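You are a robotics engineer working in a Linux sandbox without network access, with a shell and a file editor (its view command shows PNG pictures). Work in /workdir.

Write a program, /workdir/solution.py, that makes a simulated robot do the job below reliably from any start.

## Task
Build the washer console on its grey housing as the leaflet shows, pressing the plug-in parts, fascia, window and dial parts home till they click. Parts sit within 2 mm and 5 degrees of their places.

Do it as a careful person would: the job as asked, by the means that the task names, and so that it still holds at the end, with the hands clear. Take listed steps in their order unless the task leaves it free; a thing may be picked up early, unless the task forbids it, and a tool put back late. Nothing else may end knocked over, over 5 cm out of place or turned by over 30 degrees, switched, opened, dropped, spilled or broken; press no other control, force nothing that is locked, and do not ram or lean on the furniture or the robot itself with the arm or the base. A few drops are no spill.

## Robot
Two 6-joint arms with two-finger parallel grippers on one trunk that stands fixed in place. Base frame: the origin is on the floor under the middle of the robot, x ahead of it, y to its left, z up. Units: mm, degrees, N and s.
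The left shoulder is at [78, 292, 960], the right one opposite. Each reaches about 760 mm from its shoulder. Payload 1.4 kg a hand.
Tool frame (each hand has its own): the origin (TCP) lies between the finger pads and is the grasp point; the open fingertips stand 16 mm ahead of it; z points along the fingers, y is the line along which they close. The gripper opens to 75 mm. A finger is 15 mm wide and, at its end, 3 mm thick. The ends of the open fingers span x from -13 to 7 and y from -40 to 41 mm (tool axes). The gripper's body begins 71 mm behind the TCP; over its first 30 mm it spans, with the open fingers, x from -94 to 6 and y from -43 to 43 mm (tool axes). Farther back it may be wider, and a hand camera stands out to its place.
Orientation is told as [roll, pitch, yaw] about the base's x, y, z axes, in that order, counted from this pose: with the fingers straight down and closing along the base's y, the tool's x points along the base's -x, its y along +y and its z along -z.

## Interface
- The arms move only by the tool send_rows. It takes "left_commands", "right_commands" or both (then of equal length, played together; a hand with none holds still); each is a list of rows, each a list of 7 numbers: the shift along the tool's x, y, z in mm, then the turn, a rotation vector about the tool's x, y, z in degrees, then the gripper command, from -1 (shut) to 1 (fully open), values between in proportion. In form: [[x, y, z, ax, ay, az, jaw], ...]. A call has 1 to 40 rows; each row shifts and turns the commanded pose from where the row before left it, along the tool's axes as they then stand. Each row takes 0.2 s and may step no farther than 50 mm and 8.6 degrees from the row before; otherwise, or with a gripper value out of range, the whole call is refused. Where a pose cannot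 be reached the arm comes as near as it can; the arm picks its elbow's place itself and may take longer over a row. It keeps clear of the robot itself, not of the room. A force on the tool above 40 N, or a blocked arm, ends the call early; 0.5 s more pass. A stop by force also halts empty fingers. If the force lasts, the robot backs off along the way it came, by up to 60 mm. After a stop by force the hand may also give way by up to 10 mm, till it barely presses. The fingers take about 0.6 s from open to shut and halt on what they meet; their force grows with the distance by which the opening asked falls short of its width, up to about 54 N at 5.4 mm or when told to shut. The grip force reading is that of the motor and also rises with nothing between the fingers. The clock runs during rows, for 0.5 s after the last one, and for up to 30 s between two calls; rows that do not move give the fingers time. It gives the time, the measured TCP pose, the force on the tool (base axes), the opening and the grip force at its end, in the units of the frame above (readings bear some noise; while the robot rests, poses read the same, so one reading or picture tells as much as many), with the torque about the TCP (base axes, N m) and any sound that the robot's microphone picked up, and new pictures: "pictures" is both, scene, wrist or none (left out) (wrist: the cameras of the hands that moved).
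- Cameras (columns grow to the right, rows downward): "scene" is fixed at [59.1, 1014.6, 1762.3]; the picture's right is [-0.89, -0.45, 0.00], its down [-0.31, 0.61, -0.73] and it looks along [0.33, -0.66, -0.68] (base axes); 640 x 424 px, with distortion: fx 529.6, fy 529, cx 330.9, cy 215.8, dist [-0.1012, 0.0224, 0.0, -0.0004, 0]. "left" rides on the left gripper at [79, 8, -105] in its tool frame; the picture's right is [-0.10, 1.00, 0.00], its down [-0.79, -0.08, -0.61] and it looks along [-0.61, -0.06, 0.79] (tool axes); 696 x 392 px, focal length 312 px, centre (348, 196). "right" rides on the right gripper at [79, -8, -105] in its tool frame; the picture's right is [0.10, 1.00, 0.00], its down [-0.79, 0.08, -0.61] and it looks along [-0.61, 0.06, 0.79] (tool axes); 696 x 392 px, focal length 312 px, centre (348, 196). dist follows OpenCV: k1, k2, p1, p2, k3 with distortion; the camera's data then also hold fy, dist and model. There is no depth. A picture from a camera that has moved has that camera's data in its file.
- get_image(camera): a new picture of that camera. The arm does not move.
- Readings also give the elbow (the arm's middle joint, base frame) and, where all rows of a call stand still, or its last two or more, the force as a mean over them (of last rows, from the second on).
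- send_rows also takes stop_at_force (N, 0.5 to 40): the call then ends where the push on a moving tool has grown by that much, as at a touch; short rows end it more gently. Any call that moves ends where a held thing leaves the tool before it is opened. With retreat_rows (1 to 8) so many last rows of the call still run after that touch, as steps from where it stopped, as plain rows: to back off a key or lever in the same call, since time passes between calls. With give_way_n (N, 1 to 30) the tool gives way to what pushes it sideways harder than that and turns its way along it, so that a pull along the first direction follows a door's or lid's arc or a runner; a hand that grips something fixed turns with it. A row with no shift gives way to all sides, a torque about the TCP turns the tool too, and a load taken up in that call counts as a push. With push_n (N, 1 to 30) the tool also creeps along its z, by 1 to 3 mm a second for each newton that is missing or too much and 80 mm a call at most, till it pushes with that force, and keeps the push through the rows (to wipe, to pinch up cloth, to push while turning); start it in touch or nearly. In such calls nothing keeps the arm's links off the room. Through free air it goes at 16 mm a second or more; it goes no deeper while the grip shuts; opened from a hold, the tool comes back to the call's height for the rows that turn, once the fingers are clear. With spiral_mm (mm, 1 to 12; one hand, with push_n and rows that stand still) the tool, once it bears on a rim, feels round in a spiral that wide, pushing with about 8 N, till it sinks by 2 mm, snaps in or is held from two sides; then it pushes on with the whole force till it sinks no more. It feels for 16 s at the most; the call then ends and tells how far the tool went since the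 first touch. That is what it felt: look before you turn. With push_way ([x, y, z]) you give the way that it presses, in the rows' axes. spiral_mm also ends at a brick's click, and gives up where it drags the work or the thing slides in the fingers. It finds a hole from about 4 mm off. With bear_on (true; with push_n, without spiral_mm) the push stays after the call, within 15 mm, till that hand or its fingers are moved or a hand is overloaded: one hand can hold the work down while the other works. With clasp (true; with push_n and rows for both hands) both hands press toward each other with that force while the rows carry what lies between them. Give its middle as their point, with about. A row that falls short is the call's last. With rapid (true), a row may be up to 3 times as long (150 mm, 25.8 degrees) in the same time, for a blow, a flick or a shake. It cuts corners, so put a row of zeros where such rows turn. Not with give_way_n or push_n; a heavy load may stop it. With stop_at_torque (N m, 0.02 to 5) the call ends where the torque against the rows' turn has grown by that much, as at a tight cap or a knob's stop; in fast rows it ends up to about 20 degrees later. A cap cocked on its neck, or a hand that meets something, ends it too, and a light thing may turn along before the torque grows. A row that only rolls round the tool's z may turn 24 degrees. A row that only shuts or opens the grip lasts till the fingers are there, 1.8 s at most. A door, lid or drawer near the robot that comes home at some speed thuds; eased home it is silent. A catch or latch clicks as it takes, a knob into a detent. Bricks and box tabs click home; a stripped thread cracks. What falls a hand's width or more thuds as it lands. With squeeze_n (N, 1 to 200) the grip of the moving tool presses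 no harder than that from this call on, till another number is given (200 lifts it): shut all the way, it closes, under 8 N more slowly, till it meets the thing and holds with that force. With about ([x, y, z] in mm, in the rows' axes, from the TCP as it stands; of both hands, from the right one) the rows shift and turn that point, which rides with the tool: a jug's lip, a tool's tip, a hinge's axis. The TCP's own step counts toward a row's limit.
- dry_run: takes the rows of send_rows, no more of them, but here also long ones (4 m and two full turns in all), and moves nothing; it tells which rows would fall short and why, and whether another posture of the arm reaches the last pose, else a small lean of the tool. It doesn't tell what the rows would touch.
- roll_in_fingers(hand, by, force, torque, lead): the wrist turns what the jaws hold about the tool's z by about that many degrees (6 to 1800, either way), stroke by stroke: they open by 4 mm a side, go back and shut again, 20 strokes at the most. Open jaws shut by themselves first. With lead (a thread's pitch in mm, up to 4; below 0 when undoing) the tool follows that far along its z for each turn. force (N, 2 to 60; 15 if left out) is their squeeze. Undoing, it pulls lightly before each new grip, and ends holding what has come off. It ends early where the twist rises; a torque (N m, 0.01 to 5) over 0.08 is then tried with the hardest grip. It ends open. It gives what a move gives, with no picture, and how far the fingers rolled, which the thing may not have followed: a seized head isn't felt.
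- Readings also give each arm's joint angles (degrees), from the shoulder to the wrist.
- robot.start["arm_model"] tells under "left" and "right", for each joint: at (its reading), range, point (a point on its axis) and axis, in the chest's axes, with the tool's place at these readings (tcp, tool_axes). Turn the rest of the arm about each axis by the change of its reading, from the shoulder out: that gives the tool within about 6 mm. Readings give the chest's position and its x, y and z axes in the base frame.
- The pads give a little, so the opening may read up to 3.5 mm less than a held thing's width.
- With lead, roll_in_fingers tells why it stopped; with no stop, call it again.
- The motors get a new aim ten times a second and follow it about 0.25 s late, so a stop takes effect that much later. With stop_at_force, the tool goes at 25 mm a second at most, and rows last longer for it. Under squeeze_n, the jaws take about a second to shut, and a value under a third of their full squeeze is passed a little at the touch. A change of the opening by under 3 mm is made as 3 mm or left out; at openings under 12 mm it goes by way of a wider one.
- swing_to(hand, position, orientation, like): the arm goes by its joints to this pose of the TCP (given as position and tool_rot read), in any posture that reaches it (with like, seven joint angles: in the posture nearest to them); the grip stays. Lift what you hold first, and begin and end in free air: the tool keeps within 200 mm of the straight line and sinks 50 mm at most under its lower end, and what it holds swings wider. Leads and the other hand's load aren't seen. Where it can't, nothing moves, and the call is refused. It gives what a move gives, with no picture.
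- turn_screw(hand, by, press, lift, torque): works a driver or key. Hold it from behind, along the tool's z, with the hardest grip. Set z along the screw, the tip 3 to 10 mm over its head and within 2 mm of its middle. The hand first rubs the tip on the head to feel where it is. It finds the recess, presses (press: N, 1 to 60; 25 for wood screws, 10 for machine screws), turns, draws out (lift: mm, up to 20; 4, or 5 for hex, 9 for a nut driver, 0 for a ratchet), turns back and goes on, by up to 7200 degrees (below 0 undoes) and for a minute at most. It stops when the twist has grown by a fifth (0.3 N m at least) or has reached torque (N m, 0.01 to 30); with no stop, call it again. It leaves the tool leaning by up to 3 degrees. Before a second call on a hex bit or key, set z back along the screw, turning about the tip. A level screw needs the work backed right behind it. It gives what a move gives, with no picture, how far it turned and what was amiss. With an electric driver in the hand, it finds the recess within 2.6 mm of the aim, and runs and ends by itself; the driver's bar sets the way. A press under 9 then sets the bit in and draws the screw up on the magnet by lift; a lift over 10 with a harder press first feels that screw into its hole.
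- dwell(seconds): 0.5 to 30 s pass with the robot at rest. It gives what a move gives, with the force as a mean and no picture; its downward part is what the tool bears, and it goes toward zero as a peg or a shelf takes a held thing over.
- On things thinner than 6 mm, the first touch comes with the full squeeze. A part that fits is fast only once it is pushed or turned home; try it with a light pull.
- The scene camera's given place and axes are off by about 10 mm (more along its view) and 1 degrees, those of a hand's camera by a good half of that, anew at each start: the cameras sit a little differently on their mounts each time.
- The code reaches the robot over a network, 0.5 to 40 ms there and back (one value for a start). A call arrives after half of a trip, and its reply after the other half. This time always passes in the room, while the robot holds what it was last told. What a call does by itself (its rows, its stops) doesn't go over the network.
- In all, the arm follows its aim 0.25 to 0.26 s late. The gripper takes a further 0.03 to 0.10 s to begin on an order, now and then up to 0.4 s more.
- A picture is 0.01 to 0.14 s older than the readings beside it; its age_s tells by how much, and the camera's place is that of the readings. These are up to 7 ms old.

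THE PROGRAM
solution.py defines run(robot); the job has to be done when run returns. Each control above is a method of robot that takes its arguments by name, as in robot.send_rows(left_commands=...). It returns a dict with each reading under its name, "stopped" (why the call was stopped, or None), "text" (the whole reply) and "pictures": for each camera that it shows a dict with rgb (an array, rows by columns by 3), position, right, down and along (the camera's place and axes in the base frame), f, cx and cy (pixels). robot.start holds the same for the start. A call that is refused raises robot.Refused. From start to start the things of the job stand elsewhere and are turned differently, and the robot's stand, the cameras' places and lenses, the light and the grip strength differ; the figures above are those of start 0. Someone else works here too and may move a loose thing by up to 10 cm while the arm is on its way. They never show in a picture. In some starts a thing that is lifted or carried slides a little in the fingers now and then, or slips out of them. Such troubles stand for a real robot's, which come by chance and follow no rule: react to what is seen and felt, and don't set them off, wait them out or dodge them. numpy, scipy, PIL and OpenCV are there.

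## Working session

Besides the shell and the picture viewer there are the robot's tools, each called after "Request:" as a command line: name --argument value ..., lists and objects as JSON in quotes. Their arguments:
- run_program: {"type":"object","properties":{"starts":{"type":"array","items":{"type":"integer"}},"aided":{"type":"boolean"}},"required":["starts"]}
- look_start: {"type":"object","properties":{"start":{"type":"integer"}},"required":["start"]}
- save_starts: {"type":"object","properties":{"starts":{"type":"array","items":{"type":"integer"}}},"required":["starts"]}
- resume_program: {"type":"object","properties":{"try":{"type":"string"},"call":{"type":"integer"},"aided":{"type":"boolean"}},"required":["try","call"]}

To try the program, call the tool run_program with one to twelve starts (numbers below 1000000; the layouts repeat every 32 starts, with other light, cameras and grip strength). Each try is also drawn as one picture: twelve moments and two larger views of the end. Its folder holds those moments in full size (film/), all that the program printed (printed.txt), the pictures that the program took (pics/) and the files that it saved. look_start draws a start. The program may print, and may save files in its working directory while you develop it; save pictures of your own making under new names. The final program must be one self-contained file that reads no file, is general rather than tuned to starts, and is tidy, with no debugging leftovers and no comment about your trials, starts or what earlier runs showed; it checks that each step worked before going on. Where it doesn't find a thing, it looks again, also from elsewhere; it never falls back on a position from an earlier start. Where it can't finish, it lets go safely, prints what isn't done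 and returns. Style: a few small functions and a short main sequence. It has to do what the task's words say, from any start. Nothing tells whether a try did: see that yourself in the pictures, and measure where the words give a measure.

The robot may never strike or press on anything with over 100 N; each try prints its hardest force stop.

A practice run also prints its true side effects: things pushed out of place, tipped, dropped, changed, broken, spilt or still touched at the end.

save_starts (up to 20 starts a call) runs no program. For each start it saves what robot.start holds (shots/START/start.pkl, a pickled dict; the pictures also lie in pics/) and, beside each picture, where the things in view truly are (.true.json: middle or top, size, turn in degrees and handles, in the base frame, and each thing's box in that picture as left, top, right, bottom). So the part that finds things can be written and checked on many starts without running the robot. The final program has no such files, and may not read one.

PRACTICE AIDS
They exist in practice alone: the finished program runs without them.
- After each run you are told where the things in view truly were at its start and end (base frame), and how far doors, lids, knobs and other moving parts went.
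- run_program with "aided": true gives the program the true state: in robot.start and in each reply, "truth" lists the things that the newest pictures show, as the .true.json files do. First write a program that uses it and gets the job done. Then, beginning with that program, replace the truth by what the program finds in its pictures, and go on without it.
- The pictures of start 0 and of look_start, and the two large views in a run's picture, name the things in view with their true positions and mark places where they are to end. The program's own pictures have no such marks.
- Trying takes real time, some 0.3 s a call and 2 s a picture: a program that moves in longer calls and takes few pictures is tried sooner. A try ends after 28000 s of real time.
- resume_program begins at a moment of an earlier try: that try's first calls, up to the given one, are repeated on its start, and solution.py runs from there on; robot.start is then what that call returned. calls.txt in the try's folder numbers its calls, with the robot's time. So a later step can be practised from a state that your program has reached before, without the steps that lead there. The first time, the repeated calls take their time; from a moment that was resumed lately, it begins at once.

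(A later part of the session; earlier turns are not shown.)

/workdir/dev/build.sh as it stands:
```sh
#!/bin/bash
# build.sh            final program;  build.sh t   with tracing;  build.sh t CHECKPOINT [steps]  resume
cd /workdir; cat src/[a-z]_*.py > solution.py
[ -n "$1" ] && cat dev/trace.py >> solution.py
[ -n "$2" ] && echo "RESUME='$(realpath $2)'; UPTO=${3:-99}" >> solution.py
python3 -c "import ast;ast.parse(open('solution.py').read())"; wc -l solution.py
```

```bash
cd /workdir; cat src/i_find* dev/trace.py dev/pr.sh dev/crop.py; dev/build.sh t
```

```text
# ---------------------------------------------------------------- finding things

FOUND = 0.24  # the least score of a thing that is truly there


class Scan:
    """A view made ready for searching: how far each pixel sees, and how odd it looks for what is known to be there."""

    def __init__(self, view, known):
        self.view, self.eye, self.known = view, view.pose[:3, 3], []
        pixels = np.stack(np.meshgrid(*map(np.arange, view.size)), -1)
        self.rays = view.rays(pixels.reshape(-1, 2)).reshape(*pixels.shape[:2], 3).astype(np.float32)
        self.depth = cast([], self.eye, self.rays.reshape(-1, 3))[0].reshape(self.rays.shape[:2]).astype(np.float32)
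        self.odd = unlike(view.hues, BLUE_TOP).astype(np.float32)
        hidden = cast([*view.carried(), ROBOT], self.eye, self.rays[2::4, 2::4].reshape(-1, 3))[2] >= 0
        self.depth[widened(cv2.resize(hidden.reshape(self.depth[2::4, 2::4].shape).astype(np.uint8), view.size), 8) > 0] = 0
        for thing in known:
            self.add(thing)

    def add(self, thing):
        """Takes a thing as known. Nothing is looked for on things that aren't modelled closely."""
        self.known.append(thing)
        at = self.view.project(thing.corners())
        low, high = (np.clip(end, 0, self.view.size).astype(int) for end in (at.min(0) - 8, at.max(0) + 10))
        part = slice(low[1], high[1]), slice(low[0], high[0])
        rays, depth, odd = self.rays[part], self.depth[part], self.odd[part]
        if odd.size and in_sight(self.view, thing, 2000):
            far, colour, which = (a.reshape(*odd.shape, -1) for a in cast([thing], self.eye, rays.reshape(-1, 3)))
            on = ((which[..., 0] == 0) & (far[..., 0] < depth)).astype(np.uint8)
            if thing.kind.rough:
                depth[widened(on, 7) > 0] = 0
            else:
                depth[on > 0] = far[on > 0, 0]
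                odd[on > 0] = ndimage.minimum_filter(unlike(self.view.hues[part], colour, thing.kind.vague), 3)[on > 0] * 0.8
                odd[widened(on, 2) > on] *= 0.4

    def gain(self, points, colour=None, vague=1):
        """How odd the points look, less how unlike a colour; and which of them the view shows."""
        at, to = self.view.project(points), points - self.eye
        shown = self.view.shows(at, 0) & (to @ self.view.pose[:3, 2] > 30) & (length(to) < sample(self.depth, at) + 4)
        return (sample(self.odd, at) - (0 if colour is None else unlike(sample(self.view.hues, at), colour, vague))) * shown, shown

    def worth(self, point):
        """How much the view counts for a place."""
        to = point - self.eye
        return np.abs(to[..., 2]) / length(to) * np.minimum(300 / length(to), 1) ** 2

    def match(self, thing, shifts):
        """For each shift of a thing: the gain over its outline, in square mm, and the area shown."""
        at, far = self.view.project(thing.corners()), length(thing.middle() - self.eye)
        stride = max(np.sqrt(np.prod(np.ptp(at, axis=0)) / 300), 0.8)
        grid = np.mgrid[tuple(slice(low, high, stride) for low, high in zip(at.min(0), at.max(0)))].reshape(2, -1).T
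        rays = self.view.rays(grid)
        depth, colour, which = cast([thing] + (self.known if thing.solids[0].clear else []), self.eye, rays)
        if not (which == 0).any():
            return np.zeros((2, len(shifts)))
        area = (stride * far / self.view.focal[0]) ** 2 * (rays @ self.view.pose[:3, 2]) ** 3
        on = which == 0
        return np.array(self.gain(self.eye + rays[on] * depth[on, None] + shifts[:, None], colour[on], thing.kind.vague)) @ area[on]


def fused(scans, points, *colour):
    """The mean gain at the points over all scans that show them, and how well they are shown."""
    total, weight = np.zeros((2,) + points.shape[:-1], np.float32)
    for scan in scans:
        gain, shown = scan.gain(points, *colour)
        total += gain * scan.worth(points)
        weight += shown * scan.worth(points)
    return total / (weight + 0.05), weight


def candidates(scans, kind, points, usable, count, by_colour):
    """Where on a grid of 2 mm the pictures show the colour and the size of a kind: places and headings."""
    total, (long, wide) = np.zeros(usable.shape, np.float32), np.ptp(Body(kind.solids, np.eye(4)).corners()[:, :2], axis=0)
    colour = kind.colour * (1 if kind.large else SIDE_LIGHT ** 0.5) if by_colour else None
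    total[usable] = fused(scans, points[usable], colour, kind.vague)[0]
    total = total if kind.large else total.clip(0)
    span = np.arange(-int(kind.radius / 2) - 5, int(kind.radius / 2) + 6) * 2
    offsets, yaws, fits = np.dstack(np.meshgrid(span, span, indexing="ij")), np.arange(0, 180, 3 if kind.large else 20 if long > wide + 15 else 180), []
    for yaw in yaws:
        outside = (np.abs(offsets @ turn(2, yaw)[:2, :2]) - np.array([long, wide]) / 2).max(-1)
        inside, around = outside < 0, np.abs(outside - 5) < 5
        weight = 0.7 if kind.large else 0.3 if by_colour else inside.sum() / around.sum()
        fits.append(cv2.filter2D(total, -1, inside - weight * around, borderType=cv2.BORDER_CONSTANT))
    best = np.max(fits, axis=0)
    peaks = np.argwhere((best == ndimage.maximum_filter(best, 9)) & (best > 0.15 * best.max()) & (best > 1))
    peaks = sorted(map(tuple, peaks), key=lambda peak: -best[peak])[:2 if kind.large else count]
    return [(peak, yaws[np.argmax([fitted[peak] for fitted in fits])]) for peak in peaks]


def merit(scans, thing, shifts):
    """For each shift of a thing, its mean gain and its mean area in the scans."""
    weight = np.array([scan.worth(thing.middle()) for scan in scans])
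    return np.tensordot(weight / weight.sum(), [scan.match(thing, shifts) for scan in scans], 1)


def explained(scans, thing):
    """How well a thing's outline and colours explain what is odd in the scans, from 0 to 1."""
    gain, area = merit(scans, thing, np.zeros((1, 3)))[:, 0]
    return max(gain / (area + 20), 0) ** 0.5


def refined(scans, thing, known, doubt=None):
    """Fits a thing to the edges in the scans. Gives its score, from 0 to 1."""
    edges = refit([scan.view for scan in scans], thing, lying_doubt(thing) if doubt is None else doubt, shift(*thing.middle()), known)
    return explained(scans, thing) * (0.5 if thing.kind.rough else edges)


def best_pose(scans, sought, place, heading_seen, known, thorough):
    """The best fit of a kind of thing near a place: its score and the thing."""
    kind, tried = sought.kind, []
    around = place + UP * min(kind.height, 12) + np.array([(x, y, 0) for x in (-0.6, 0, 0.6) for y in (-0.6, 0, 0.6)]) * kind.radius
    seen = [scan.gain(around[None], kind.colour)[1].mean() * scan.worth(place) for scan in scans]
    scans = [scans[i] for i in np.argsort(seen)[::-1][:4] if seen[i] > 0.2 * max(seen)]
    shifts = np.array([(x, y, 0) for x in range(-3, 4) for y in range(-3, 4)]) * np.clip(kind.radius / 8, 1.7, 3)
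    for rest in kind.rests if scans else ():
        yaws = np.arange(0, 360 / (kind.turns if abs(rest[2, 2]) > 0.98 else 1), 180 if kind.large else 10 if kind.radius > 25 else 20)
        things = [Thing(sought.name, shift(*place) @ turn(2, heading_seen + yaw) @ rest, kind) for yaw in yaws]
        gains = np.array([merit(scans, thing, shifts)[0] for thing in things])
        for number in np.argsort(-gains.max(1))[:3]:
            things[number].pose = shift(*shifts[gains[number].argmax()]) @ things[number].pose
            tried.append((gains[number].max(), 1 if rest is kind.rests[0] else 0.85, things[number]))
    fits = [(likely * refined(scans, thing, known), thing)
            for gain, likely, thing in tried if gain > max(0, 0.7 * max(each[0] for each in tried))]
    for score, thing in sorted(fits, key=lambda pair: -pair[0])[:2 * (thorough and not kind.large)]:
        if 0.05 < score < 0.45 and min(other.distance(thing.corners()).min() for other in known) < 6:
            fits.append(leaning(scans, thing, known))
    return max(fits, key=lambda pair: pair[0], default=(0, None))


def leaning(scans, thing, known):
    """The best fit of a small thing that may lean on another: its score and the thing."""
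    relief, tried = Relief(known), []
    shifts = np.array([(x, y, 0) for x in range(-2, 3) for y in range(-2, 3)]) * 2
    for way, tilt in itertools.product(range(0, 360, 45), (15, 35)):
        pose = shift(*thing.middle()) @ turn(2, way) @ turn(1, tilt) @ turn(2, -way) @ shift(*-thing.middle()) @ thing.pose
        guess = Thing(thing.name, resting(relief, Thing(thing.name, pose)))
        gains = merit(scans, guess, shifts)[0]
        guess.pose = shift(*shifts[gains.argmax()]) @ guess.pose
        tried.append((gains.max(), guess))
    fits = [(0.85 * refined(scans, guess, known, np.array([2, 2, 2, 8, 8, 8])), guess)
            for _, guess in sorted(tried, key=lambda pair: -pair[0])[:4]]
    return max(fits, key=lambda pair: pair[0])


def fits_in(world, scans, sought, area, by_colour, thorough):
    """Scores and things: where in an area some like-sized things may be, the likeliest first."""
    known, large = scans[0].known, sought[0].kind.large
    grid = np.dstack(np.meshgrid(*[np.arange(a, b, 2.0) for a, b in zip(*area)], indexing="ij"))
    under = Relief([thing for thing in known if not (large or thing.kind.rough)])
    floor = np.dstack([grid, ndimage.median_filter(under.top[cell_of(grid)], 5)])
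    usable = world.table[cell_of(grid)] & (large or fused(scans, floor + 5 * UP)[0] > 0.2)
    counts = collections.Counter(thing.name for thing in sought)
    fits = [best_pose(scans, thing, floor[cell] + lift * UP, yaw, known, thorough)
            for thing in {thing.name: thing for thing in sought}.values() for lift in thing.kind.lifts
            for cell, yaw in candidates(scans, thing.kind, floor + (lift + thing.kind.level) * UP, usable, counts[thing.name] + 3, by_colour)]
    return sorted(fits, key=lambda pair: -pair[0])


def search_once(world, scans, names, area, by_colour=True, thorough=False):
    """Adds to the world those of some like-sized things that it finds in an area. Gives the names left."""
    found, left = [], list(names)
    for score, thing in fits_in(world, scans, [Thing(name, np.eye(4)) for name in names], area, by_colour, thorough):
        if score > FOUND and thing.name in left and not any(overlap(thing, other) for other in found):
            found.append(thing)
            left.remove(thing.name)
    world.things += found
    for scan, thing in itertools.product(scans, found):
        scan.add(thing)
    return left


def search(world, scans, names, area):
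    """Looks for the large things one by one, then for the small ones as long as any turn up. Gives the names left."""
    large = sorted((name for name in names if KINDS[name].large), key=lambda name: -KINDS[name].bulk)
    missing = [name for name in large if search_once(world, scans, [name], area)]
    small, before = [name for name in names if name not in large], []
    while small and small != before:
        before = small
        for by_colour, thorough in ((True, False), (True, True), (False, True)):
            if small == before:
                small = search_once(world, scans, small, area, by_colour, thorough)
    return missing + small


def overlap(a, b):
    return min(a.distance(b.middle()[None])[0], b.distance(a.middle()[None])[0]) < 2


def map_table(world, scans):
    """Notes where the table top is, and where it is bare."""
    grid = np.dstack([*np.meshgrid(*[np.arange(0, n, 4) + c for n, c in zip(CELLS, CORNER)], indexing="ij"), np.full(CELLS // 4, TABLE)])
    odd, weight = fused(scans, grid)
    bare = cv2.morphologyEx(((odd < 0.4) & (weight > 0.05)).astype(np.uint8), cv2.MORPH_OPEN, np.ones((5, 5)))
    _, labels, sizes, _ = cv2.connectedComponentsWithStats(bare)
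    wide = np.argwhere(np.isin(labels, 1 + np.flatnonzero(sizes[1:, 4] > 0.1 * sizes[1:, 4].max())))
    table = cv2.fillConvexPoly(np.zeros_like(bare), cv2.boxPoints(cv2.minAreaRect(wide[:, ::-1].astype(np.int32))).astype(np.int32), 1)
    world.table, world.bare = (np.kron(cells, np.ones((4, 4))) > 0 for cells in (cv2.erode(table, np.ones((5, 5))), bare & table))


def adjust(world, views):
    """Fits the joints' flaws and the things to all the views at once."""
    things = [thing for thing in world.things if not thing.kind.rough]
    for reaches in ((6, 5, 4), (4, 3, 3), (3, 2, 2)):
        frees = [Flaws(arm, views) for arm in world.arms] + [Free([thing], lying_doubt(thing) * [8, 8, 1, 1, 1, 8], shift(*thing.middle())) for thing in things]
        frees += [Free([view], np.array([0.4, 0.4, 0.4, 0.1, 0.1, 0.1]), view.pose) for view in views]
        fit([outline for view in views for outline in outlines_in(view, things)], frees, reaches)
        for view in views:
            view.arm.place(view)


# ======================= dev only: logging, overlays, checkpoints
import os,pickle,time,resource
T0=time.time()
np.set_printoptions(precision=1,suppress=True,linewidth=200)
CALLS=[0]; SHOT=[0]
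LOG=open('log.txt','w'); NOTES=[]
def P(*a): print(f'{CALLS[0]:4d}',*[f'{x:.2f}' if isinstance(x,(float,np.floating)) else x for x in a],flush=True,file=LOG)
class Spy:
    def __init__(s,robot): s.r=robot; s.start=robot.start; s.Refused=robot.Refused; s.truth=None
    def __getattr__(s,k):
        f=getattr(s.r,k)
        def g(**kw):
            CALLS[0]+=1; r=f(**kw)
            if k=='get_image': s.truth=r.get('truth')
            if k!='dry_run' and (r.get('heard') or r.get('stopped')): P('   #',r.get('heard') or '',r.get('stopped') or '')
            if k!='dry_run' and 'out of reach' in r.get('text',''): P('   #',[l for l in r['text'].split('\n') if 'out of reach' in l])
            if k=='dry_run' and 'short' in r['text']: WHY.append(r['text'][r['text'].find('('):][:75])
            return r
        return g
def draw(view,outs,s=2,g=0.7):
    im=cv2.resize((255*(view.rgb.clip(0,255)/255)**g).astype(np.uint8)[:,:,::-1].copy(),None,fx=s,fy=s,interpolation=cv2.INTER_CUBIC)
    for o in outs:
        if not len(o.local): continue
        o.measure(2); m=o.misses()[0]; at=o.pixels()[0]
        for (x,y),w,e in zip((at+.5)*s-.5,o.weight,m):
            cv2.circle(im,(int(round(x*8)),int(round(y*8))),8,(0,255,0) if w>.2 and abs(e)<.8 else (0,0,255),-1,cv2.LINE_AA,3)
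    return im
def wrap_fn(name,after=None,before=None,cls=None):
    f=getattr(cls,name) if cls else globals()[name]
    def g(*a,**k):
        b=before(*a,**k) if before else None
        r=f(*a,**k)
        if after: after(r,b,*a,**k)
        return r
    setattr(cls,name,g) if cls else globals().__setitem__(name,g)
def _obs(outs,b,world,arms):
    os.makedirs('my',exist_ok=True)
    for i,a in enumerate(arms): cv2.imwrite(f'my/{CALLS[0]-len(arms)+1+i:04d}.jpg',draw(a.view,[o for o in outs if o.view is a.view]),[1,80])
    for i,a in enumerate(arms): cv2.imwrite(f'my/{CALLS[0]-len(arms)+1+i:04d}r.jpg',a.view.raw['rgb'][:,:,::-1],[1,95])
    pickle.dump(dict(state(world),views=[(a.side,{k:v for k,v in a.view.raw.items() if k in('f','cx','cy')},a.view.pose,a.view.width) for a in arms]),open(f'my/{CALLS[0]:04d}.pkl','wb'))
    P('      obs',*[f'{x.side[0]} drift {untwist(inv(x.tool_at(x.q,x.play))@x.tool())}'+(f' sup {support(outs,x.held):.2f}' if x.held else '') for x in arms])
wrap_fn('observe',_obs)
wrap_fn('__init__',lambda r,b,v,pic,*a:setattr(v,'raw',pic),cls=View)
def state(world):
    return dict(n=CALLS[0],things=[(t.name,t.pose,world.things.index(t.host) if t.host else None) for t in world.things],
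      arms=[{k:(world.things.index(v) if k=='held' and v else v) for k,v in a.__dict__.items() if k not in('robot','reply','view')} for a in world.arms])
def checkpoint(world,tag):
    st=dict(state(world),bare=np.packbits(world.bare),table=np.packbits(world.table))
    pickle.dump(st,open(f'cp_{st["n"]}.pkl','wb')); P('CHECKPOINT',tag,f'cpu {time.process_time():.0f} real {time.time()-T0:.0f} mem {resource.getrusage(0).ru_maxrss//1024}')
def restore(robot,path):
    st=pickle.load(open(path,'rb')); CALLS[0]=st['n']; w=World.__new__(World)
    w.things=[Thing(n,p) for n,p,h in st['things']]; w.bare,w.table=(np.unpackbits(st[k])[:CELLS.prod()].reshape(CELLS).astype(bool) for k in('bare','table'))
    for t,(n,p,h) in zip(w.things,st['things']): t.host=None if h is None else w.things[h]
    w.arms=[]
    for d in st['arms']:
        a=Arm.__new__(Arm); a.__dict__.update(d); a.robot=robot; a.gripped=d.get('gripped',0); a.held=None if d['held'] is None else w.things[d['held']]; w.arms.append(a)
    return w
def where(t): return f'{t.name} {t.middle().round()} yaw {heading(t.pose[:3,0]):.0f} tilt {angle(t.pose[:3,2],UP):.0f}'
def _tr(self,*a): Exception.__init__(self,*a); NOTES.append(f'{CALLS[0]} {a[0]}') if 'clear way' not in a[0] else 0; P('TROUBLE',*a,*(WHY if 'clear way' in a[0] or 'reach' in a[0] else []))
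Trouble.__init__=_tr
wrap_fn('survey',lambda r,b,w:(P('SURVEY unknown',unknown(w),*[where(t) for t in w.things if t.name in('housing','board','fascia')]),checkpoint(w,'survey')))
wrap_fn('install',lambda r,b,w,name,*a:checkpoint(w,'DONE '+name))
wrap_fn('sweep',lambda r,b,w:P('SWEEP',len(r)))
LAST={}
wrap_fn('refined',lambda r,b,s,t,*a:LAST.__setitem__(t.pose.tobytes(),r))
def _fa(r,b,w,t):
    P('  found',where(t),f'moved {length(t.middle()-apply(b,t.kind.middle)):.1f} {angle(b[:3,2],t.pose[:3,2]):.0f} best {max(LAST.values()):.2f}')
wrap_fn('find_again',_fa,lambda w,t:(LAST.clear(),t.pose.copy())[1])
wrap_fn('next_move',lambda m,b,w,part,goal:P('MOVE',part.name,m.arm.side,f'w {m.width:.0f}','final' if m.final else f'via {m.put[:2,3].round()} tilt {angle(m.put[:3,2],UP):.0f}',f'leans {lean(m.pick@m.grasp):.0f} {lean(m.put@m.grasp):.0f}'))
wrap_fn('take',lambda r,b,w,part,m:P('  taken w',m.arm.width,'in hand',untwist(m.arm.in_hand@m.grasp)))
wrap_fn('explained',lambda r,b,*a:LAST.__setitem__('e',0) or globals().__setitem__('EXPL',r))
wrap_fn('support',lambda r,b,o,t:globals().__setitem__('SUP',r))
_check_there=check_there
def check_there(w,a,t):
    b=t.middle(); globals().update(SUP=-1.,EXPL=-1.)
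    try: _check_there(w,a,t)
    finally: P('    there edges',SUP,'share',EXPL,'moved',t.middle()-b)
wrap_fn('check_load',lambda r,b,w,e:P('    load',untwist(e[0].in_hand@inv(b)),'sup',support(r,e[0].held),'base',support(r,topmost(w,w.named('housing')[0])),'w',e[0].width),lambda w,e:e[0].in_hand.copy())
wrap_fn('call_watcher',lambda r,b,w,a,pl:P('    watcher',(r[1].tool()@r[1].mount)[:3,3]-pl[:3,3] if len(r)>1 else None))
wrap_fn('line_up',lambda r,b,w,e,pl,x:P('    lined',untwist(inv(pl())@e[0].held.pose)))
_misfit=misfit
def misfit(part,place):
    import sys
    r=_misfit(part,place); c=sys._getframe(1).f_code.co_name
    if c!='check_load': P('    misfit',c,r,untwist(inv(place)@part.pose))
    return r
wrap_fn('best_guess',lambda r,b,w,arms,t,g,*a:P('    guess',r,untwist(inv(g[0])@t.pose)))
wrap_fn('pressing',before=lambda a,pose,pt,f:P(f'      press {f}',(a.tool()-pose)[:3,3],a.force),cls=Arm)
wrap_fn('press',lambda r,b,a,pose,pt:P('    PRESS',r),cls=Arm)
wrap_fn('poke',lambda r,b,w,p,pt:(P('  POKED',r),NOTES.append(f'poke {p.name} {r}')))
wrap_fn('glide',lambda r,b,a,p:P('      glide',a.side[0],(a.told-a.aim)[:3,3],a.force) if length((a.told-a.aim)[:3,3])>12 or length(a.force)>7 else 0,cls=Arm)
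wrap_fn('recover',lambda r,b,w:P('  recovered'))
wrap_fn('put_aside',before=lambda w,a:P('  put aside',a.held.name))
WHY=[]
wrap_fn('route',lambda r,b,a,rel,st:WHY.append('route' if r else 'none'))
wrap_fn('clear_route',before=lambda w,a,p:(WHY.clear(),WHY.extend([a.tool()[:3,3].round(),p[:3,3].round(),w.other(a).tool()[:3,3].round()])))
_run=run
RESUME=None
def run(robot):
    spy=Spy(robot)
    try: _run(spy) if not RESUME else _resume(spy)
    finally: print(f'cpu {time.process_time():.0f} real {time.time()-T0:.0f} mem {resource.getrusage(0).ru_maxrss//1024};','; '.join(NOTES)[-700:])
def _resume(spy):
    w=restore(spy,RESUME)
    for step in STEPS[sum(t.host is not None for t in w.things):][:UPTO]: install(w,*step)
    for a in w.arms: park(w,a)
#!/bin/bash
# pr.sh RUN [exclude regex]
d=$(ls -d /workdir/runs/$1* | tail -1); grep -v -E "${2:-  obs|  press }" $(ls $d/log.txt $d/printed.txt 2>/dev/null | head -1) | uniq -c | sed -E 's/^ +1 //; s/ +/ /g; s/\[ /[/g; s/\.([] ])/\1/g' | cut -c1-200
import sys,glob,cv2; sys.path.insert(0,'/workdir'); from mont import mont
run=sorted(glob.glob(f'/workdir/runs/{sys.argv[1]}*'))[0]; cols=int(sys.argv[2]); W=int(sys.argv[3]); S=float(sys.argv[4]); ims=[];labs=[]
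for n in sys.argv[5:]:
    f=f'{run}/my/{int(n):04d}.jpg'; im=cv2.imread(f); h=min(W*3//4,784); y0=max(0,min(784-h,320-h//2)); ims.append(im[y0:y0+h,max(0,696-W//2):696+W//2]); labs.append(n)
mont(ims,'/workdir/v/a.png',cols,S,labs)
2095 solution.py
```

Request:
run_program --starts '[96,100,101,103]'

```text
start 96: the program ran to its end; ended at 3798 s after 1661 calls; force stops 0; side effects: none; picture: runs/038_start96/film.png
truly, at the start (base frame, mm): console housing middle [525.0, 98.0, 749.0], turned -92.0 degrees; circuit board middle [421.0, 101.0, 763.0], turned -99.0 degrees; key frame middle [644.0, 387.0, 746.0], turned 55.0 degrees; red push key middle [322.0, 87.0, 755.0], turned 20.0 degrees; blue push key middle [320.0, 34.0, 755.0], turned -145.0 degrees; grey push key middle [299.0, -25.0, 755.0], turned 16.0 degrees; grey push key middle [637.0, -159.0, 755.0], turned 135.0 degrees; grey push key middle [314.0, 152.0, 755.0], turned -109.0 degrees; green push key middle [307.0, 203.0, 755.0], turned 119.0 degrees; light ring middle [464.0, -297.0, 751.0], turned -50.0 degrees; console fascia middle [639.0, 110.0, 756.0], turned -86.0 degrees; relay middle [320.0, 255.0, 747.0], turned 159.0 degrees; relay middle [347.0, 299.0, 747.0], turned 139.0 degrees; film capacitor middle [582.0, 519.0, 745.0], turned 115.0 degrees; buzzer middle [403.0, 273.0, 748.0], turned 99.0 degrees; time display middle [429.0, 363.0, 746.0], turned 144.0 degrees
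truly, at the end (base frame, mm): console fascia middle [534.0, 94.0, 761.0], turned -92.0 degrees; programme grip middle [725.0, -188.0, 749.0], turned -162.0 degrees; plug-in parts holder middle [520.0, 362.0, 746.0], turned -90.0 degrees
Stopped: the window can't be found. Not built in: window, bezel, knob, cap.
cpu 700 real 2186 mem 632; 214 the key frame does not go in; 297 the relay has moved; 720 the display does not go in; 813 the display has slid too far in the fingers; 814 a pose is out of reach; 1576 the window lies in its seat but has not clicked; 1658 a pose is out of reach

start 100: the program ran to its end; ended at 625 s after 275 calls; force stops 0; side effects: none; picture: runs/038_start100/film.png
truly, at the start (base frame, mm): console housing middle [525.0, -101.0, 749.0], turned -89.0 degrees; circuit board middle [436.0, -81.0, 763.0], turned -93.0 degrees; key frame middle [671.0, 179.0, 746.0], turned -98.0 degrees; red push key middle [356.0, -414.0, 755.0], turned -9.0 degrees; blue push key middle [342.0, -79.0, 755.0], turned 70.0 degrees; grey push key middle [382.0, 84.0, 755.0], turned 75.0 degrees; grey push key middle [682.0, -221.0, 755.0], turned 50.0 degrees; grey push key middle [382.0, -93.0, 755.0], turned 101.0 degrees; green push key middle [339.0, 3.0, 755.0], turned -33.0 degrees; light ring middle [642.0, -320.0, 751.0], turned -129.0 degrees; console fascia middle [605.0, -100.0, 756.0], turned -90.0 degrees; relay middle [595.0, 310.0, 747.0], turned -18.0 degrees; relay middle [594.0, 73.0, 747.0], turned 27.0 degrees; film capacitor middle [369.0, -136.0, 745.0], turned 138.0 degrees; buzzer middle [660.0, 56.0, 748.0], turned 72.0 degrees; time display middle [360.0, 209.0, 746.0], turned 84.0 degrees
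truly, at the end (base frame, mm): console housing middle [525.0, -101.0, 749.0], turned -89.0 degrees; circuit board middle [526.0, -101.0, 759.0], turned -89.0 degrees; key frame middle [671.0, 179.0, 746.0], turned -98.0 degrees; red push key middle [356.0, -414.0, 755.0], turned -9.0 degrees; grey push key middle [382.0, 84.0, 755.0], turned 75.0 degrees; grey push key middle [682.0, -221.0, 755.0], turned 50.0 degrees; light ring middle [642.0, -320.0, 751.0], turned -129.0 degrees; console fascia middle [605.0, -100.0, 756.0], turned -90.0 degrees; relay middle [619.0, 372.0, 747.0], turned -13.0 degrees; relay middle [594.0, 73.0, 747.0], turned 27.0 degrees; buzzer middle [660.0, 56.0, 748.0], turned 72.0 degrees; time display middle [360.0, 209.0, 746.0], turned 84.0 degrees; selector rotor middle [464.0, -474.0, 750.0], turned 114.0 degrees; display window middle [560.0, -385.0, 754.0], turned -85.0 degrees; dial bezel middle [379.0, -306.0, 745.0], turned -10.0 degrees; programme grip middle [766.0, -470.0, 749.0], turned 86.0 degrees
Stopped: no way to take the key frame. Not built in: key frame, relay, relay, capacitor, buzzer, display, rotor, light ring, red key, blue key, grey key, grey key, grey key, green key, fascia, window, bezel, knob, cap.
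cpu 158 real 414 mem 623; 126 no way to take the key frame; 137 no way to take the key frame; 148 no way to take the key frame; 159 no way to take the key frame; 170 no way to take the key frame; 181 no way to take the key frame; 192 no way to take the key frame; 203 no way to take the key frame; 214 no way to take the key frame; 225 no way to take the key frame; 236 no way to take the key frame; 247 no way to take the key frame; 258 no way to take the key frame; 269 no way to take the key frame

start 101: the program ran to its end; ended at 812 s after 395 calls; force stops 0; side effects: wb board is still touched; picture: runs/038_start101/film.png
truly, at the start (base frame, mm): console housing middle [567.0, 7.0, 749.0], turned -92.0 degrees; circuit board middle [480.0, 2.0, 762.0], turned 91.0 degrees; key frame middle [705.0, 286.0, 746.0], turned -63.0 degrees; red push key middle [347.0, -33.0, 755.0], turned -73.0 degrees; blue push key middle [482.0, 231.0, 755.0], turned 137.0 degrees; grey push key middle [391.0, 184.0, 755.0], turned -56.0 degrees; grey push key middle [407.0, -88.0, 755.0], turned 46.0 degrees; grey push key middle [407.0, 283.0, 755.0], turned -170.0 degrees; green push key middle [359.0, -98.0, 755.0], turned 139.0 degrees; light ring middle [802.0, -349.0, 751.0], turned -64.0 degrees; console fascia middle [676.0, 26.0, 756.0], turned -88.0 degrees; relay middle [399.0, 137.0, 747.0], turned 137.0 degrees; relay middle [348.0, 127.0, 747.0], turned 164.0 degrees; film capacitor middle [741.0, 1.0, 745.0], turned -140.0 degrees; buzzer middle [447.0, 194.0, 748.0], turned 173.0 degrees; time display middle [448.0, 346.0, 746.0], turned -104.0 degrees
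truly, at the end (base frame, mm): console housing middle [568.0, 7.0, 749.0], turned -92.0 degrees; circuit board middle [564.0, 22.0, 768.0], turned 88.0 degrees; key frame middle [705.0, 286.0, 746.0], turned -63.0 degrees; blue push key middle [482.0, 231.0, 755.0], turned 137.0 degrees; grey push key middle [391.0, 184.0, 755.0], turned -56.0 degrees; grey push key middle [407.0, 283.0, 755.0], turned -170.0 degrees; console fascia middle [676.0, 26.0, 756.0], turned -88.0 degrees; relay middle [399.0, 137.0, 747.0], turned 137.0 degrees; relay middle [348.0, 127.0, 747.0], turned 164.0 degrees; film capacitor middle [741.0, 1.0, 745.0], turned -140.0 degrees; buzzer middle [447.0, 194.0, 748.0], turned 173.0 degrees; time display middle [448.0, 346.0, 746.0], turned -104.0 degrees; dial bezel middle [568.0, -423.0, 745.0], turned 57.0 degrees; board rest middle [466.0, 62.0, 746.0], turned -84.0 degrees; plug-in parts holder middle [570.0, 262.0, 746.0], turned -90.0 degrees; trim holder middle [579.0, -260.0, 746.0], turned -91.0 degrees
Stopped: a pose is out of reach. Not built in: board, key frame, relay, relay, capacitor, buzzer, display, rotor, light ring, red key, blue key, grey key, grey key, grey key, green key, fascia, window, bezel, knob, cap.
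cpu 218 real 593 mem 800; ; 377 a pose is out of reach; 378 a pose is out of reach; 379 a pose is out of reach; 380 a pose is out of reach; 381 a pose is out of reach; 381 a pose is out of reach; 382 a pose is out of reach; 383 a pose is out of reach; 384 a pose is out of reach; 385 a pose is out of reach; 385 a pose is out of reach; 386 a pose is out of reach; 387 a pose is out of reach; 387 a pose is out of reach; 388 a pose is out of reach; 389 a pose is out of reach; 390 a pose is out of reach; 391 a pose is out of reach; 391 a pose is out of reach; 392 a pose is out of reach; 393 a pose is out of reach; 394 a pose is out of reach; 395 a pose is out of reach; 395 a pose is out of reach; 395 a pose is out of reach

start 103: the program ran to its end; ended at 3386 s after 1494 calls; force stops 0; side effects: none; picture: runs/038_start103/film.png
truly, at the start (base frame, mm): console housing middle [513.0, 109.0, 749.0], turned -94.0 degrees; circuit board middle [355.0, 386.0, 751.0], turned 75.0 degrees; key frame middle [607.0, 423.0, 746.0], turned -89.0 degrees; red push key middle [437.0, 395.0, 755.0], turned 162.0 degrees; blue push key middle [363.0, 160.0, 755.0], turned -161.0 degrees; grey push key middle [294.0, 212.0, 755.0], turned -40.0 degrees; grey push key middle [312.0, -239.0, 755.0], turned 85.0 degrees; grey push key middle [405.0, -123.0, 755.0], turned -79.0 degrees; green push key middle [315.0, -39.0, 755.0], turned 167.0 degrees; light ring middle [334.0, -151.0, 751.0], turned 95.0 degrees; console fascia middle [623.0, 132.0, 756.0], turned -89.0 degrees; relay middle [710.0, 375.0, 747.0], turned -77.0 degrees; relay middle [352.0, 209.0, 747.0], turned 72.0 degrees; film capacitor middle [567.0, 514.0, 745.0], turned 162.0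 degrees; buzzer middle [363.0, 114.0, 748.0], turned -131.0 degrees; time display middle [652.0, 354.0, 746.0], turned 87.0 degrees
truly, at the end (base frame, mm): console housing middle [513.0, 111.0, 749.0], turned -95.0 degrees; red push key middle [512.0, 227.0, 768.0], turned -46.0 degrees; blue push key middle [510.0, 206.0, 768.0], turned 53.0 degrees; grey push key middle [507.0, 164.0, 768.0], turned -117.0 degrees; grey push key middle [508.0, 185.0, 768.0], turned -142.0 degrees; grey push key middle [505.0, 143.0, 768.0], turned -100.0 degrees; green push key middle [503.0, 122.0, 768.0], turned 13.0 degrees; console fascia middle [513.0, 111.0, 761.0], turned -95.0 degrees; time display middle [510.0, 65.0, 764.0], turned -95.0 degrees; selector rotor middle [505.0, 1.0, 772.0], turned -168.0 degrees; display window middle [510.0, 65.0, 779.0], turned 86.0 degrees; dial bezel middle [504.0, 1.0, 780.0], turned -93.0 degrees; programme grip middle [699.0, 169.0, 749.0], turned -160.0 degrees; centre cap middle [675.0, -247.0, 745.0], turned 40.0 degrees; plug-in parts holder middle [520.0, 362.0, 746.0], turned -90.0 degrees
Stopped: the bezel can't be found. Not built in: bezel, knob, cap.
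cpu 555 real 1845 mem 639; 871 stopped in row 14 (left hand): the held thing left the tool; the commanded pose is now the measured one; 872 the grey key has slipped out; 1306 a pose is out of reach; 1409 the bezel lies in its seat but has not clicked
```

```bash
cd /workdir; dev/pr.sh 038_start101 "  press " | grep -v "clear way" | cut -c1-170 | head -150
```

```text
 65 obs r drift [0 0 0 -0 -0 0]
 68 obs r drift [-0 -0 0 0 -0 -0]
 72 obs r drift [2.2 0.9 -0.8 0.1 -0.1 -0.1]
 75 obs r drift [0 0.7 0.5 -0.2 0.2 -0.1]
 78 obs r drift [0.3 -0 -0 -0 -0 -0 ]
 81 obs r drift [-0.2 3.2 0.2 -0 0.1 -0.1]
 84 obs r drift [0.6 -0.5 0.1 -0.2 0.2 -0.1]
 87 obs r drift [0.5 -0.2 0.2 -0 0 -0.1]
 90 obs r drift [-0.3 0.1 -0.4 0.1 -0.1 -0.2]
 95 obs l drift [0.2 -0.1 0.4 0 0 -0.1]
 98 obs l drift [0.2 0 -0.2 0 0.1 -0 ]
 101 obs l drift [-0.8 -3.1 0.4 0.2 0.1 0.1]
 104 obs l drift [-0.4 -0.8 0.5 0.3 0.1 0.1]
 107 obs l drift [-0.8 0.2 0.3 0.4 0.1 0 ]
 110 obs l drift [-0.8 -2.3 1.2 0.3 0.1 0.1]
 113 obs l drift [-0 -0 -0 -0 0 -0]
 116 obs l drift [0 0.6 -1.1 -0.1 0 -0.1]
 119 obs l drift [0.1 0 -1 0.2 0.4 -0 ]
 119 SWEEP 18
 119 SURVEY unknown [] fascia [677 26 756] yaw -88 tilt 0 housing [569 8 748] yaw 88 tilt 0 board [480 1 762] yaw 91 tilt 3
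 119 CHECKPOINT survey cpu 110 real 258 mem 800
 122 obs l drift [1 -0.1 -0.4 0.2 0.2 -0.1]
 125 obs l drift [-0.2 -0.6 -0.2 -0.2 -0.2 0.1]
 128 obs l drift [-0.8 0.9 -0.3 0 -0.1 -0.2]
 128 found board [481 1 762] yaw 91 tilt 2 moved 0.6 1 best 0.55
 128 MOVE board left w 22 final leans 25 25
 132 obs l drift [-1 -0.2 -0.4 -0 -0.1 0 ]
 132 there edges 0.62 share 0.86 moved [-0.2 0.2 0 ]
 138 obs l drift [-0.8 -0.1 0 -0.1 -0.1 0 ]
 138 there edges 0.61 share 0.87 moved [-0.1 -0.1 -0.1]
 144 obs l drift [-0.3 -0.1 0.5 -0.1 -0.2 0 ] sup 0.64
 144 taken w 21.60 in hand [-1.3 -0 -0.5 0 -0.1 -0.1]
 148 watcher [0.5 -241.3 128 ]
 150 obs l drift [0.1 -0.3 -0.3 -0 -0.2 0 ] sup 0.59 r drift [-0.1 -1.3 -1.2 0 -0.3 -0.1]
 150 guess 0.58 [-0 0 0 0 -0 -0]
 150 load [-0 -0 0 -0 0.1 -0 ] sup 0.59 base 0.28 w 21.60
 154 obs l drift [-0.2 -0.4 -0.1 -0 -0.2 0 ] sup 0.56 r drift [0.1 -1.5 -1.2 0 -0.4 -0.1]
 154 lined [-1.7 -0 -0.7 -0 -0 -0.3]
 157 obs l drift [-0.8 -0.3 -0.1 -0.1 -0.4 -0.1] sup 0.56 r drift [0.4 -1.3 -1.2 0 -0.4 -0.2]
 157 misfit fit_in [8.7 11.5] [-4.7 -7.1 7.6 -1.7 1.3 -0.1]
 160 obs l drift [0.1 -1.5 -0.3 -0 -0.2 0.1] sup 0.56 r drift [0 -1.4 -1 0 -0.4 -0.2]
 160 guess 0.54 [-0 0 0 0 -0 -0]
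 160 load [0 0 0 0 -0.2 -0 ] sup 0.56 base 0.49 w 21.60
 164 obs l drift [-0.1 -0.8 -0.2 -0.1 -0.2 -0 ] sup 0.57 r drift [-0.1 -1.5 -1.3 -0 -0.4 -0.2]
 168 obs l drift [-0.4 -0.8 0.1 -0.1 -0.2 -0 ] sup 0.57 r drift [-0 -1.6 -1.4 -0 -0.4 -0.2]
 171 obs l drift [-0.3 -1 0.1 -0 -0.1 0 ] sup 0.56 r drift [-0.1 -1.7 -1.4 -0.1 -0.4 -0.2]
 171 lined [-0.8 -0.5 -0.4 0.2 -0 -0.1]
 174 obs l drift [-0.5 -1.4 -0.3 0 -0.3 0.1] sup 0.57 r drift [0 -1.5 -1.2 -0.1 -0.4 -0.2]
 174 misfit fit_in [7.7 11.2] [-4.4 -6 7.8 -1.6 1.1 0.1]
 177 obs l drift [-0.1 -0.7 0.2 -0.1 -0.1 -0 ] sup 0.55 r drift [0 -1.5 -1.3 -0.1 -0.4 -0.2]
 177 guess 0.54 [-0 0 0 0 -0 -0]
 177 load [0 0 0 -0 -0.1 0 ] sup 0.55 base 0.45 w 21.60
 181 obs l drift [0.2 -1.5 0.2 -0 -0.2 0.2] sup 0.55 r drift [-0.2 -1.7 -1.1 -0.1 -0.4 -0.2]
 181 lined [-0.9 2.3 -4.5 0.5 0 -0.1]
 184 obs l drift [-0.5 -1.1 -0.3 0 -0.3 0 ] sup 0.57 r drift [0 -1.6 -1.2 -0.1 -0.4 -0.2]
 184 misfit fit_in [7.5 10.9] [-3 -6.3 8 -1.3 1 0.2]
 187 obs l drift [-0.7 -0.3 0.1 -0.2 -0.2 -0.1] sup 0.57 r drift [-0 -1.4 -1.3 -0.1 -0.4 -0.2]
 187 guess 0.56 [-0 0 0 -0 -0 -0]
 187 load [0 -0 0 -0 -0.1 -0 ] sup 0.57 base 0.45 w 21.60
 190 obs l drift [0.1 -1.1 0 -0 -0.2 0.1] sup 0.55 r drift [0.1 -1.4 -1.1 -0.2 -0.4 -0.2]
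 193 obs l drift [-0.2 -0.7 0.2 -0 -0.2 0.1] sup 0.57 r drift [0.2 -1.5 -1.3 -0.2 -0.3 -0.2]
 193 lined [1.4 -0.3 -0.2 0.1 0 0.3]
 196 obs l drift [-0.6 -0.7 -0 -0 -0.3 -0.1] sup 0.56 r drift [0.4 -1.4 -1.3 -0.1 -0.4 -0.2]
 196 misfit fit_in [9.5 11.4] [-6.7 -6.4 7.8 -1.6 1.2 0.2]
 199 obs l drift [0.1 -1.3 0.1 -0.1 -0.1 0.1] sup 0.56 r drift [0.1 -1.4 -1.3 -0.1 -0.3 -0.1]
 199 guess 0.54 [-0 0 0 -0 -0 -0]
 199 load [0 -0 0 -0 -0.2 0 ] sup 0.56 base 0.48 w 21.60
 203 obs l drift [-0.1 -0.9 -0.1 -0.1 -0.2 0.1] sup 0.57 r drift [0.1 -1.3 -1.3 -0.1 -0.3 -0.2]
 203 lined [-0.8 -1.7 3.9 -0.3 0.2 -0.1]
 206 obs l drift [-0.8 -0.4 -0.3 -0.1 -0.3 -0.1] sup 0.56 r drift [0.3 -1.1 -1.3 -0.1 -0.4 -0.2]
 206 misfit fit_in [9.1 11.4] [-5.3 -6.8 7.8 -1.6 1.2 0.3]
 209 obs l drift [0.5 -1.2 0.1 -0 -0.2 0.1] sup 0.56 r drift [0.1 -1 -1 -0.1 -0.3 -0.2]
 209 guess 0.55 [-0 0 0 0 -0 0]
 209 load [-0 -0 -0 -0 0 0] sup 0.56 base 0.49 w 21.60
 212 obs l drift [0.2 -0.8 -0.1 -0.1 -0.2 0 ] sup 0.56 r drift [0.1 -1 -1.2 -0.1 -0.3 -0.2]
 212 lined [-0.4 -0.7 1.2 0.1 -0.1 0.1]
 215 obs l drift [-0.5 -0.8 -0.5 -0 -0.3 -0 ] sup 0.57 r drift [0 -1 -1.1 -0.1 -0.4 -0.2]
 215 misfit fit_in [9.6 11.5] [-5.4 -7.6 7.7 -1.6 1.3 0.1]
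 216 TROUBLE the board does not go in
 219 put aside board
 224 obs l drift [1.3 0.1 0.8 0.2 0.2 -0.1] sup 0.58
 224 guess 0.57 [0 -0 0 -0 0 -0]
 224 load [0 -0 0 -0 0 0] sup 0.58 base 0.56 w 21.60
 228 obs l drift [1.7 0.3 0.7 0.2 0.2 -0.1] sup 0.58
 232 recovered
 235 obs l drift [-0.1 0.1 0.8 0.5 -0 0.1]
 238 obs l drift [-0 -0.2 -0.4 -0.2 -0.1 0.2]
 241 obs l drift [0.7 0.8 -0.2 0.3 0.1 -0.1]
 241 found board [369 372 751] yaw 88 tilt 0 moved 0.4 1 best 0.55
 241 MOVE board left w 18 final leans 15 15
 245 obs l drift [-0.6 0.5 0.8 -0 0.1 0 ]
 245 there edges 0.48 share 0.77 moved [-0.8 0.3 0.5]
 253 obs l drift [-0.1 0.8 0.6 0.1 0.4 0 ]
 253 there edges 0.44 share 0.66 moved [0.4 0.2 0.3]
 257 obs l drift [-0 0.8 0.4 0.1 0.6 0.1] sup 0.36
 257 taken w 17.60 in hand [-0.5 -0.1 -0.1 -0.2 0 -0.1]
 261 watcher [-228.7 62.3 128.2]
 263 obs l drift [-0.1 1.4 0.2 -0.1 -0.2 0 ] sup 0.44 r drift [-0.6 1 0.3 0.4 0 -0.1]
 263 guess 0.44 [-0 -0 -0.1 -0.1 0.1 -0 ]
 263 load [-0.3 0.1 1.8 0.5 -0.9 0.2] sup 0.44 base 0.25 w 17.60
 267 obs l drift [0.9 1.3 -0.1 -0.1 -0.2 0 ] sup 0.44 r drift [-0.7 1.4 0.3 0.4 0 0 ]
 271 obs l drift [0.5 0.5 -0.2 -0.1 -0.2 0 ] sup 0.45 r drift [-0.7 1 0.5 0.4 -0 0.1]
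 275 obs l drift [0.8 1.2 -0.2 -0.1 -0.3 0.1] sup 0.45 r drift [-0.7 1.1 0.3 0.4 0 0 ]
 279 obs l drift [0.6 0.6 -0.4 -0.1 -0.2 0 ] sup 0.45 r drift [-0.5 0.9 0.3 0.4 0 0.1]
 279 lined [0.8 0.3 0.7 -0.5 0.3 0.1]
 282 obs l drift [0.6 1.4 -0.7 -0 -0.1 0 ] sup 0.45 r drift [-0.5 0.8 0.3 0.3 0 0.1]
 282 misfit fit_in [6.5 11.6] [-4.1 -3.9 8.4 -0.7 1.2 -0.4]
 285 obs l drift [-0.2 1.7 -0.3 -0 -0.2 -0 ] sup 0.45 r drift [-0.6 0.9 0.4 0.4 0 0.1]
 285 guess 0.45 [0 -0 0 -0 -0 -0]
 285 load [0 0 -0 0.1 -0 0.1] sup 0.45 base 0.43 w 17.60
 288 obs l drift [0.6 2.2 -0.2 -0.1 -0.2 0 ] sup 0.46 r drift [-0.5 1 0.4 0.4 0 0.1]
 292 obs l drift [1.4 1.9 -0.4 -0.2 -0.1 0.1] sup 0.46 r drift [-0.3 0.8 0.6 0.3 -0.1 0 ]
 296 obs l drift [0.7 1.1 0.1 -0.1 -0.2 0.1] sup 0.46 r drift [-0.2 0.8 0.6 0.3 -0.1 0 ]
 300 obs l drift [0.9 1.3 0.3 -0.1 -0.2 0.1] sup 0.46 r drift [-0.2 0.8 0.6 0.3 -0.1 0 ]
 300 lined [-1.2 1.1 -3.6 -0.4 -0.2 -0.2]
 303 obs l drift [0.8 1.1 -0.5 -0.1 -0.1 0 ] sup 0.46 r drift [-0.2 0.8 0.5 0.3 -0.1 0 ]
 303 misfit fit_in [5.6 11.6] [-3 -4.4 8.4 -0.8 1.2 0.1]
 306 obs l drift [0.4 1.7 0.4 -0.1 -0.2 0 ] sup 0.46 r drift [-0.3 0.7 0.5 0.3 -0 0 ]
 306 guess 0.46 [0 -0 0 -0 0 -0]
 306 load [0 0 0 0.1 -0.1 0 ] sup 0.46 base 0.41 w 17.60
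 310 obs l drift [1.2 1.4 -0.2 -0.1 -0.2 0.1] sup 0.46 r drift [-0.1 0.6 0.4 0.4 -0.1 -0 ]
 314 obs l drift [0.4 0.9 0 -0.1 -0.1 0 ] sup 0.47 r drift [-0.2 0.5 0.6 0.3 -0.1 0 ]
 314 lined [-0 1 -5 0.4 0.6 0.1]
 317 obs l drift [1.3 0.8 -0.7 -0 -0.1 0.1] sup 0.47 r drift [-0 0.5 0.6 0.3 -0.1 0 ]
 317 misfit fit_in [4.2 11.4] [-2.7 -2.6 8.3 -0.8 1.1 -0.2]
 320 obs l drift [1.3 1.5 0 -0.1 -0.1 0.1] sup 0.46 r drift [-0.1 0.6 0.5 0.3 -0.1 0 ]
 320 guess 0.46 [-0 -0 0 -0.1 -0 -0 ]
 320 load [-0 0.1 0.1 0.3 -0.1 0.2] sup 0.46 base 0.33 w 17.60
 324 obs l drift [1.6 2.5 -0 -0.1 -0.1 0.2] sup 0.45 r drift [-0 0.8 0.4 0.4 -0.1 -0 ]
 328 obs l drift [0.1 2.7 -0 -0.1 -0.1 0.1] sup 0.47 r drift [-0.1 0.7 0.8 0.3 -0.2 0 ]
 332 obs l drift [0.7 1.9 0.4 -0.1 -0.1 0.1] sup 0.46 r drift [0.1 0.6 0.6 0.3 -0.2 -0 ]
 336 obs l drift [0.1 1.9 -0.2 -0 -0.1 0.1] sup 0.46 r drift [0.1 0.6 0.7 0.4 -0.2 0.1]
 336 lined [0.5 0.5 -1.1 0.1 0 0 ]
 339 obs l drift [0.1 1.4 -1 0 0 0.1] sup 0.46 r drift [0.1 0.6 0.8 0.3 -0.1 0 ]
 339 misfit fit_in [7.7 11.4] [-6 -4.6 8.3 -0.8 1.1 -0 ]
 342 obs l drift [0.4 1.9 -0.1 -0.1 -0.1 0.1] sup 0.46 r drift [-0.3 0.7 0.7 0.3 -0.1 0.1]
 342 guess 0.46 [0 -0 0 -0 -0 -0]
 342 load [0.1 0.1 -0.1 0.3 -0.2 0.2] sup 0.46 base 0.43 w 17.60
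 346 obs l drift [0.6 1.3 -0.5 -0 -0.1 0.1] sup 0.47 r drift [-0.2 0.7 0.9 0.3 -0.1 0.1]
 350 obs l drift [1.5 1.6 0.2 -0.1 -0.1 0.2] sup 0.47 r drift [-0 0.7 0.7 0.3 -0.1 0.1]
 354 obs l drift [0.9 1.4 0.2 -0.1 -0.1 0.1] sup 0.48 r drift [-0.2 0.6 0.8 0.4 -0.1 0.1]
 354 lined [0.1 0.1 1.1 -0.3 0.3 0.1]
 357 obs l drift [1.1 1.8 -0.5 -0 -0.1 0.1] sup 0.48 r drift [-0.2 0.6 0.8 0.3 -0.1 0.1]
 357 misfit fit_in [4.6 11.1] [-3 -3.5 8.1 -0.5 1.2 0 ]
 360 obs l drift [0.4 2.6 -0.1 -0 -0.1 0.1] sup 0.47 r drift [-0.2 0.7 0.7 0.3 -0.1 0 ]
 360 guess 0.47 [-0 -0 0 -0 -0 -0]
 360 load [-0 0 0.1 0.3 -0.1 0.1] sup 0.47 base 0.42 w 17.60
 363 obs l drift [-1.1 7.6 0.8 -0.1 -0.1 0.2] sup 0.47 r drift [-0.9 1.2 1 0.3 -0.1 0.2]
 363 TROUBLE a pose is out of reach [242 -514 918] [402 -5 808] [554 20 802] route
 364 TROUBLE a pose is out of reach [242 -514 918] [402 -5 808] [554 20 802] route
```

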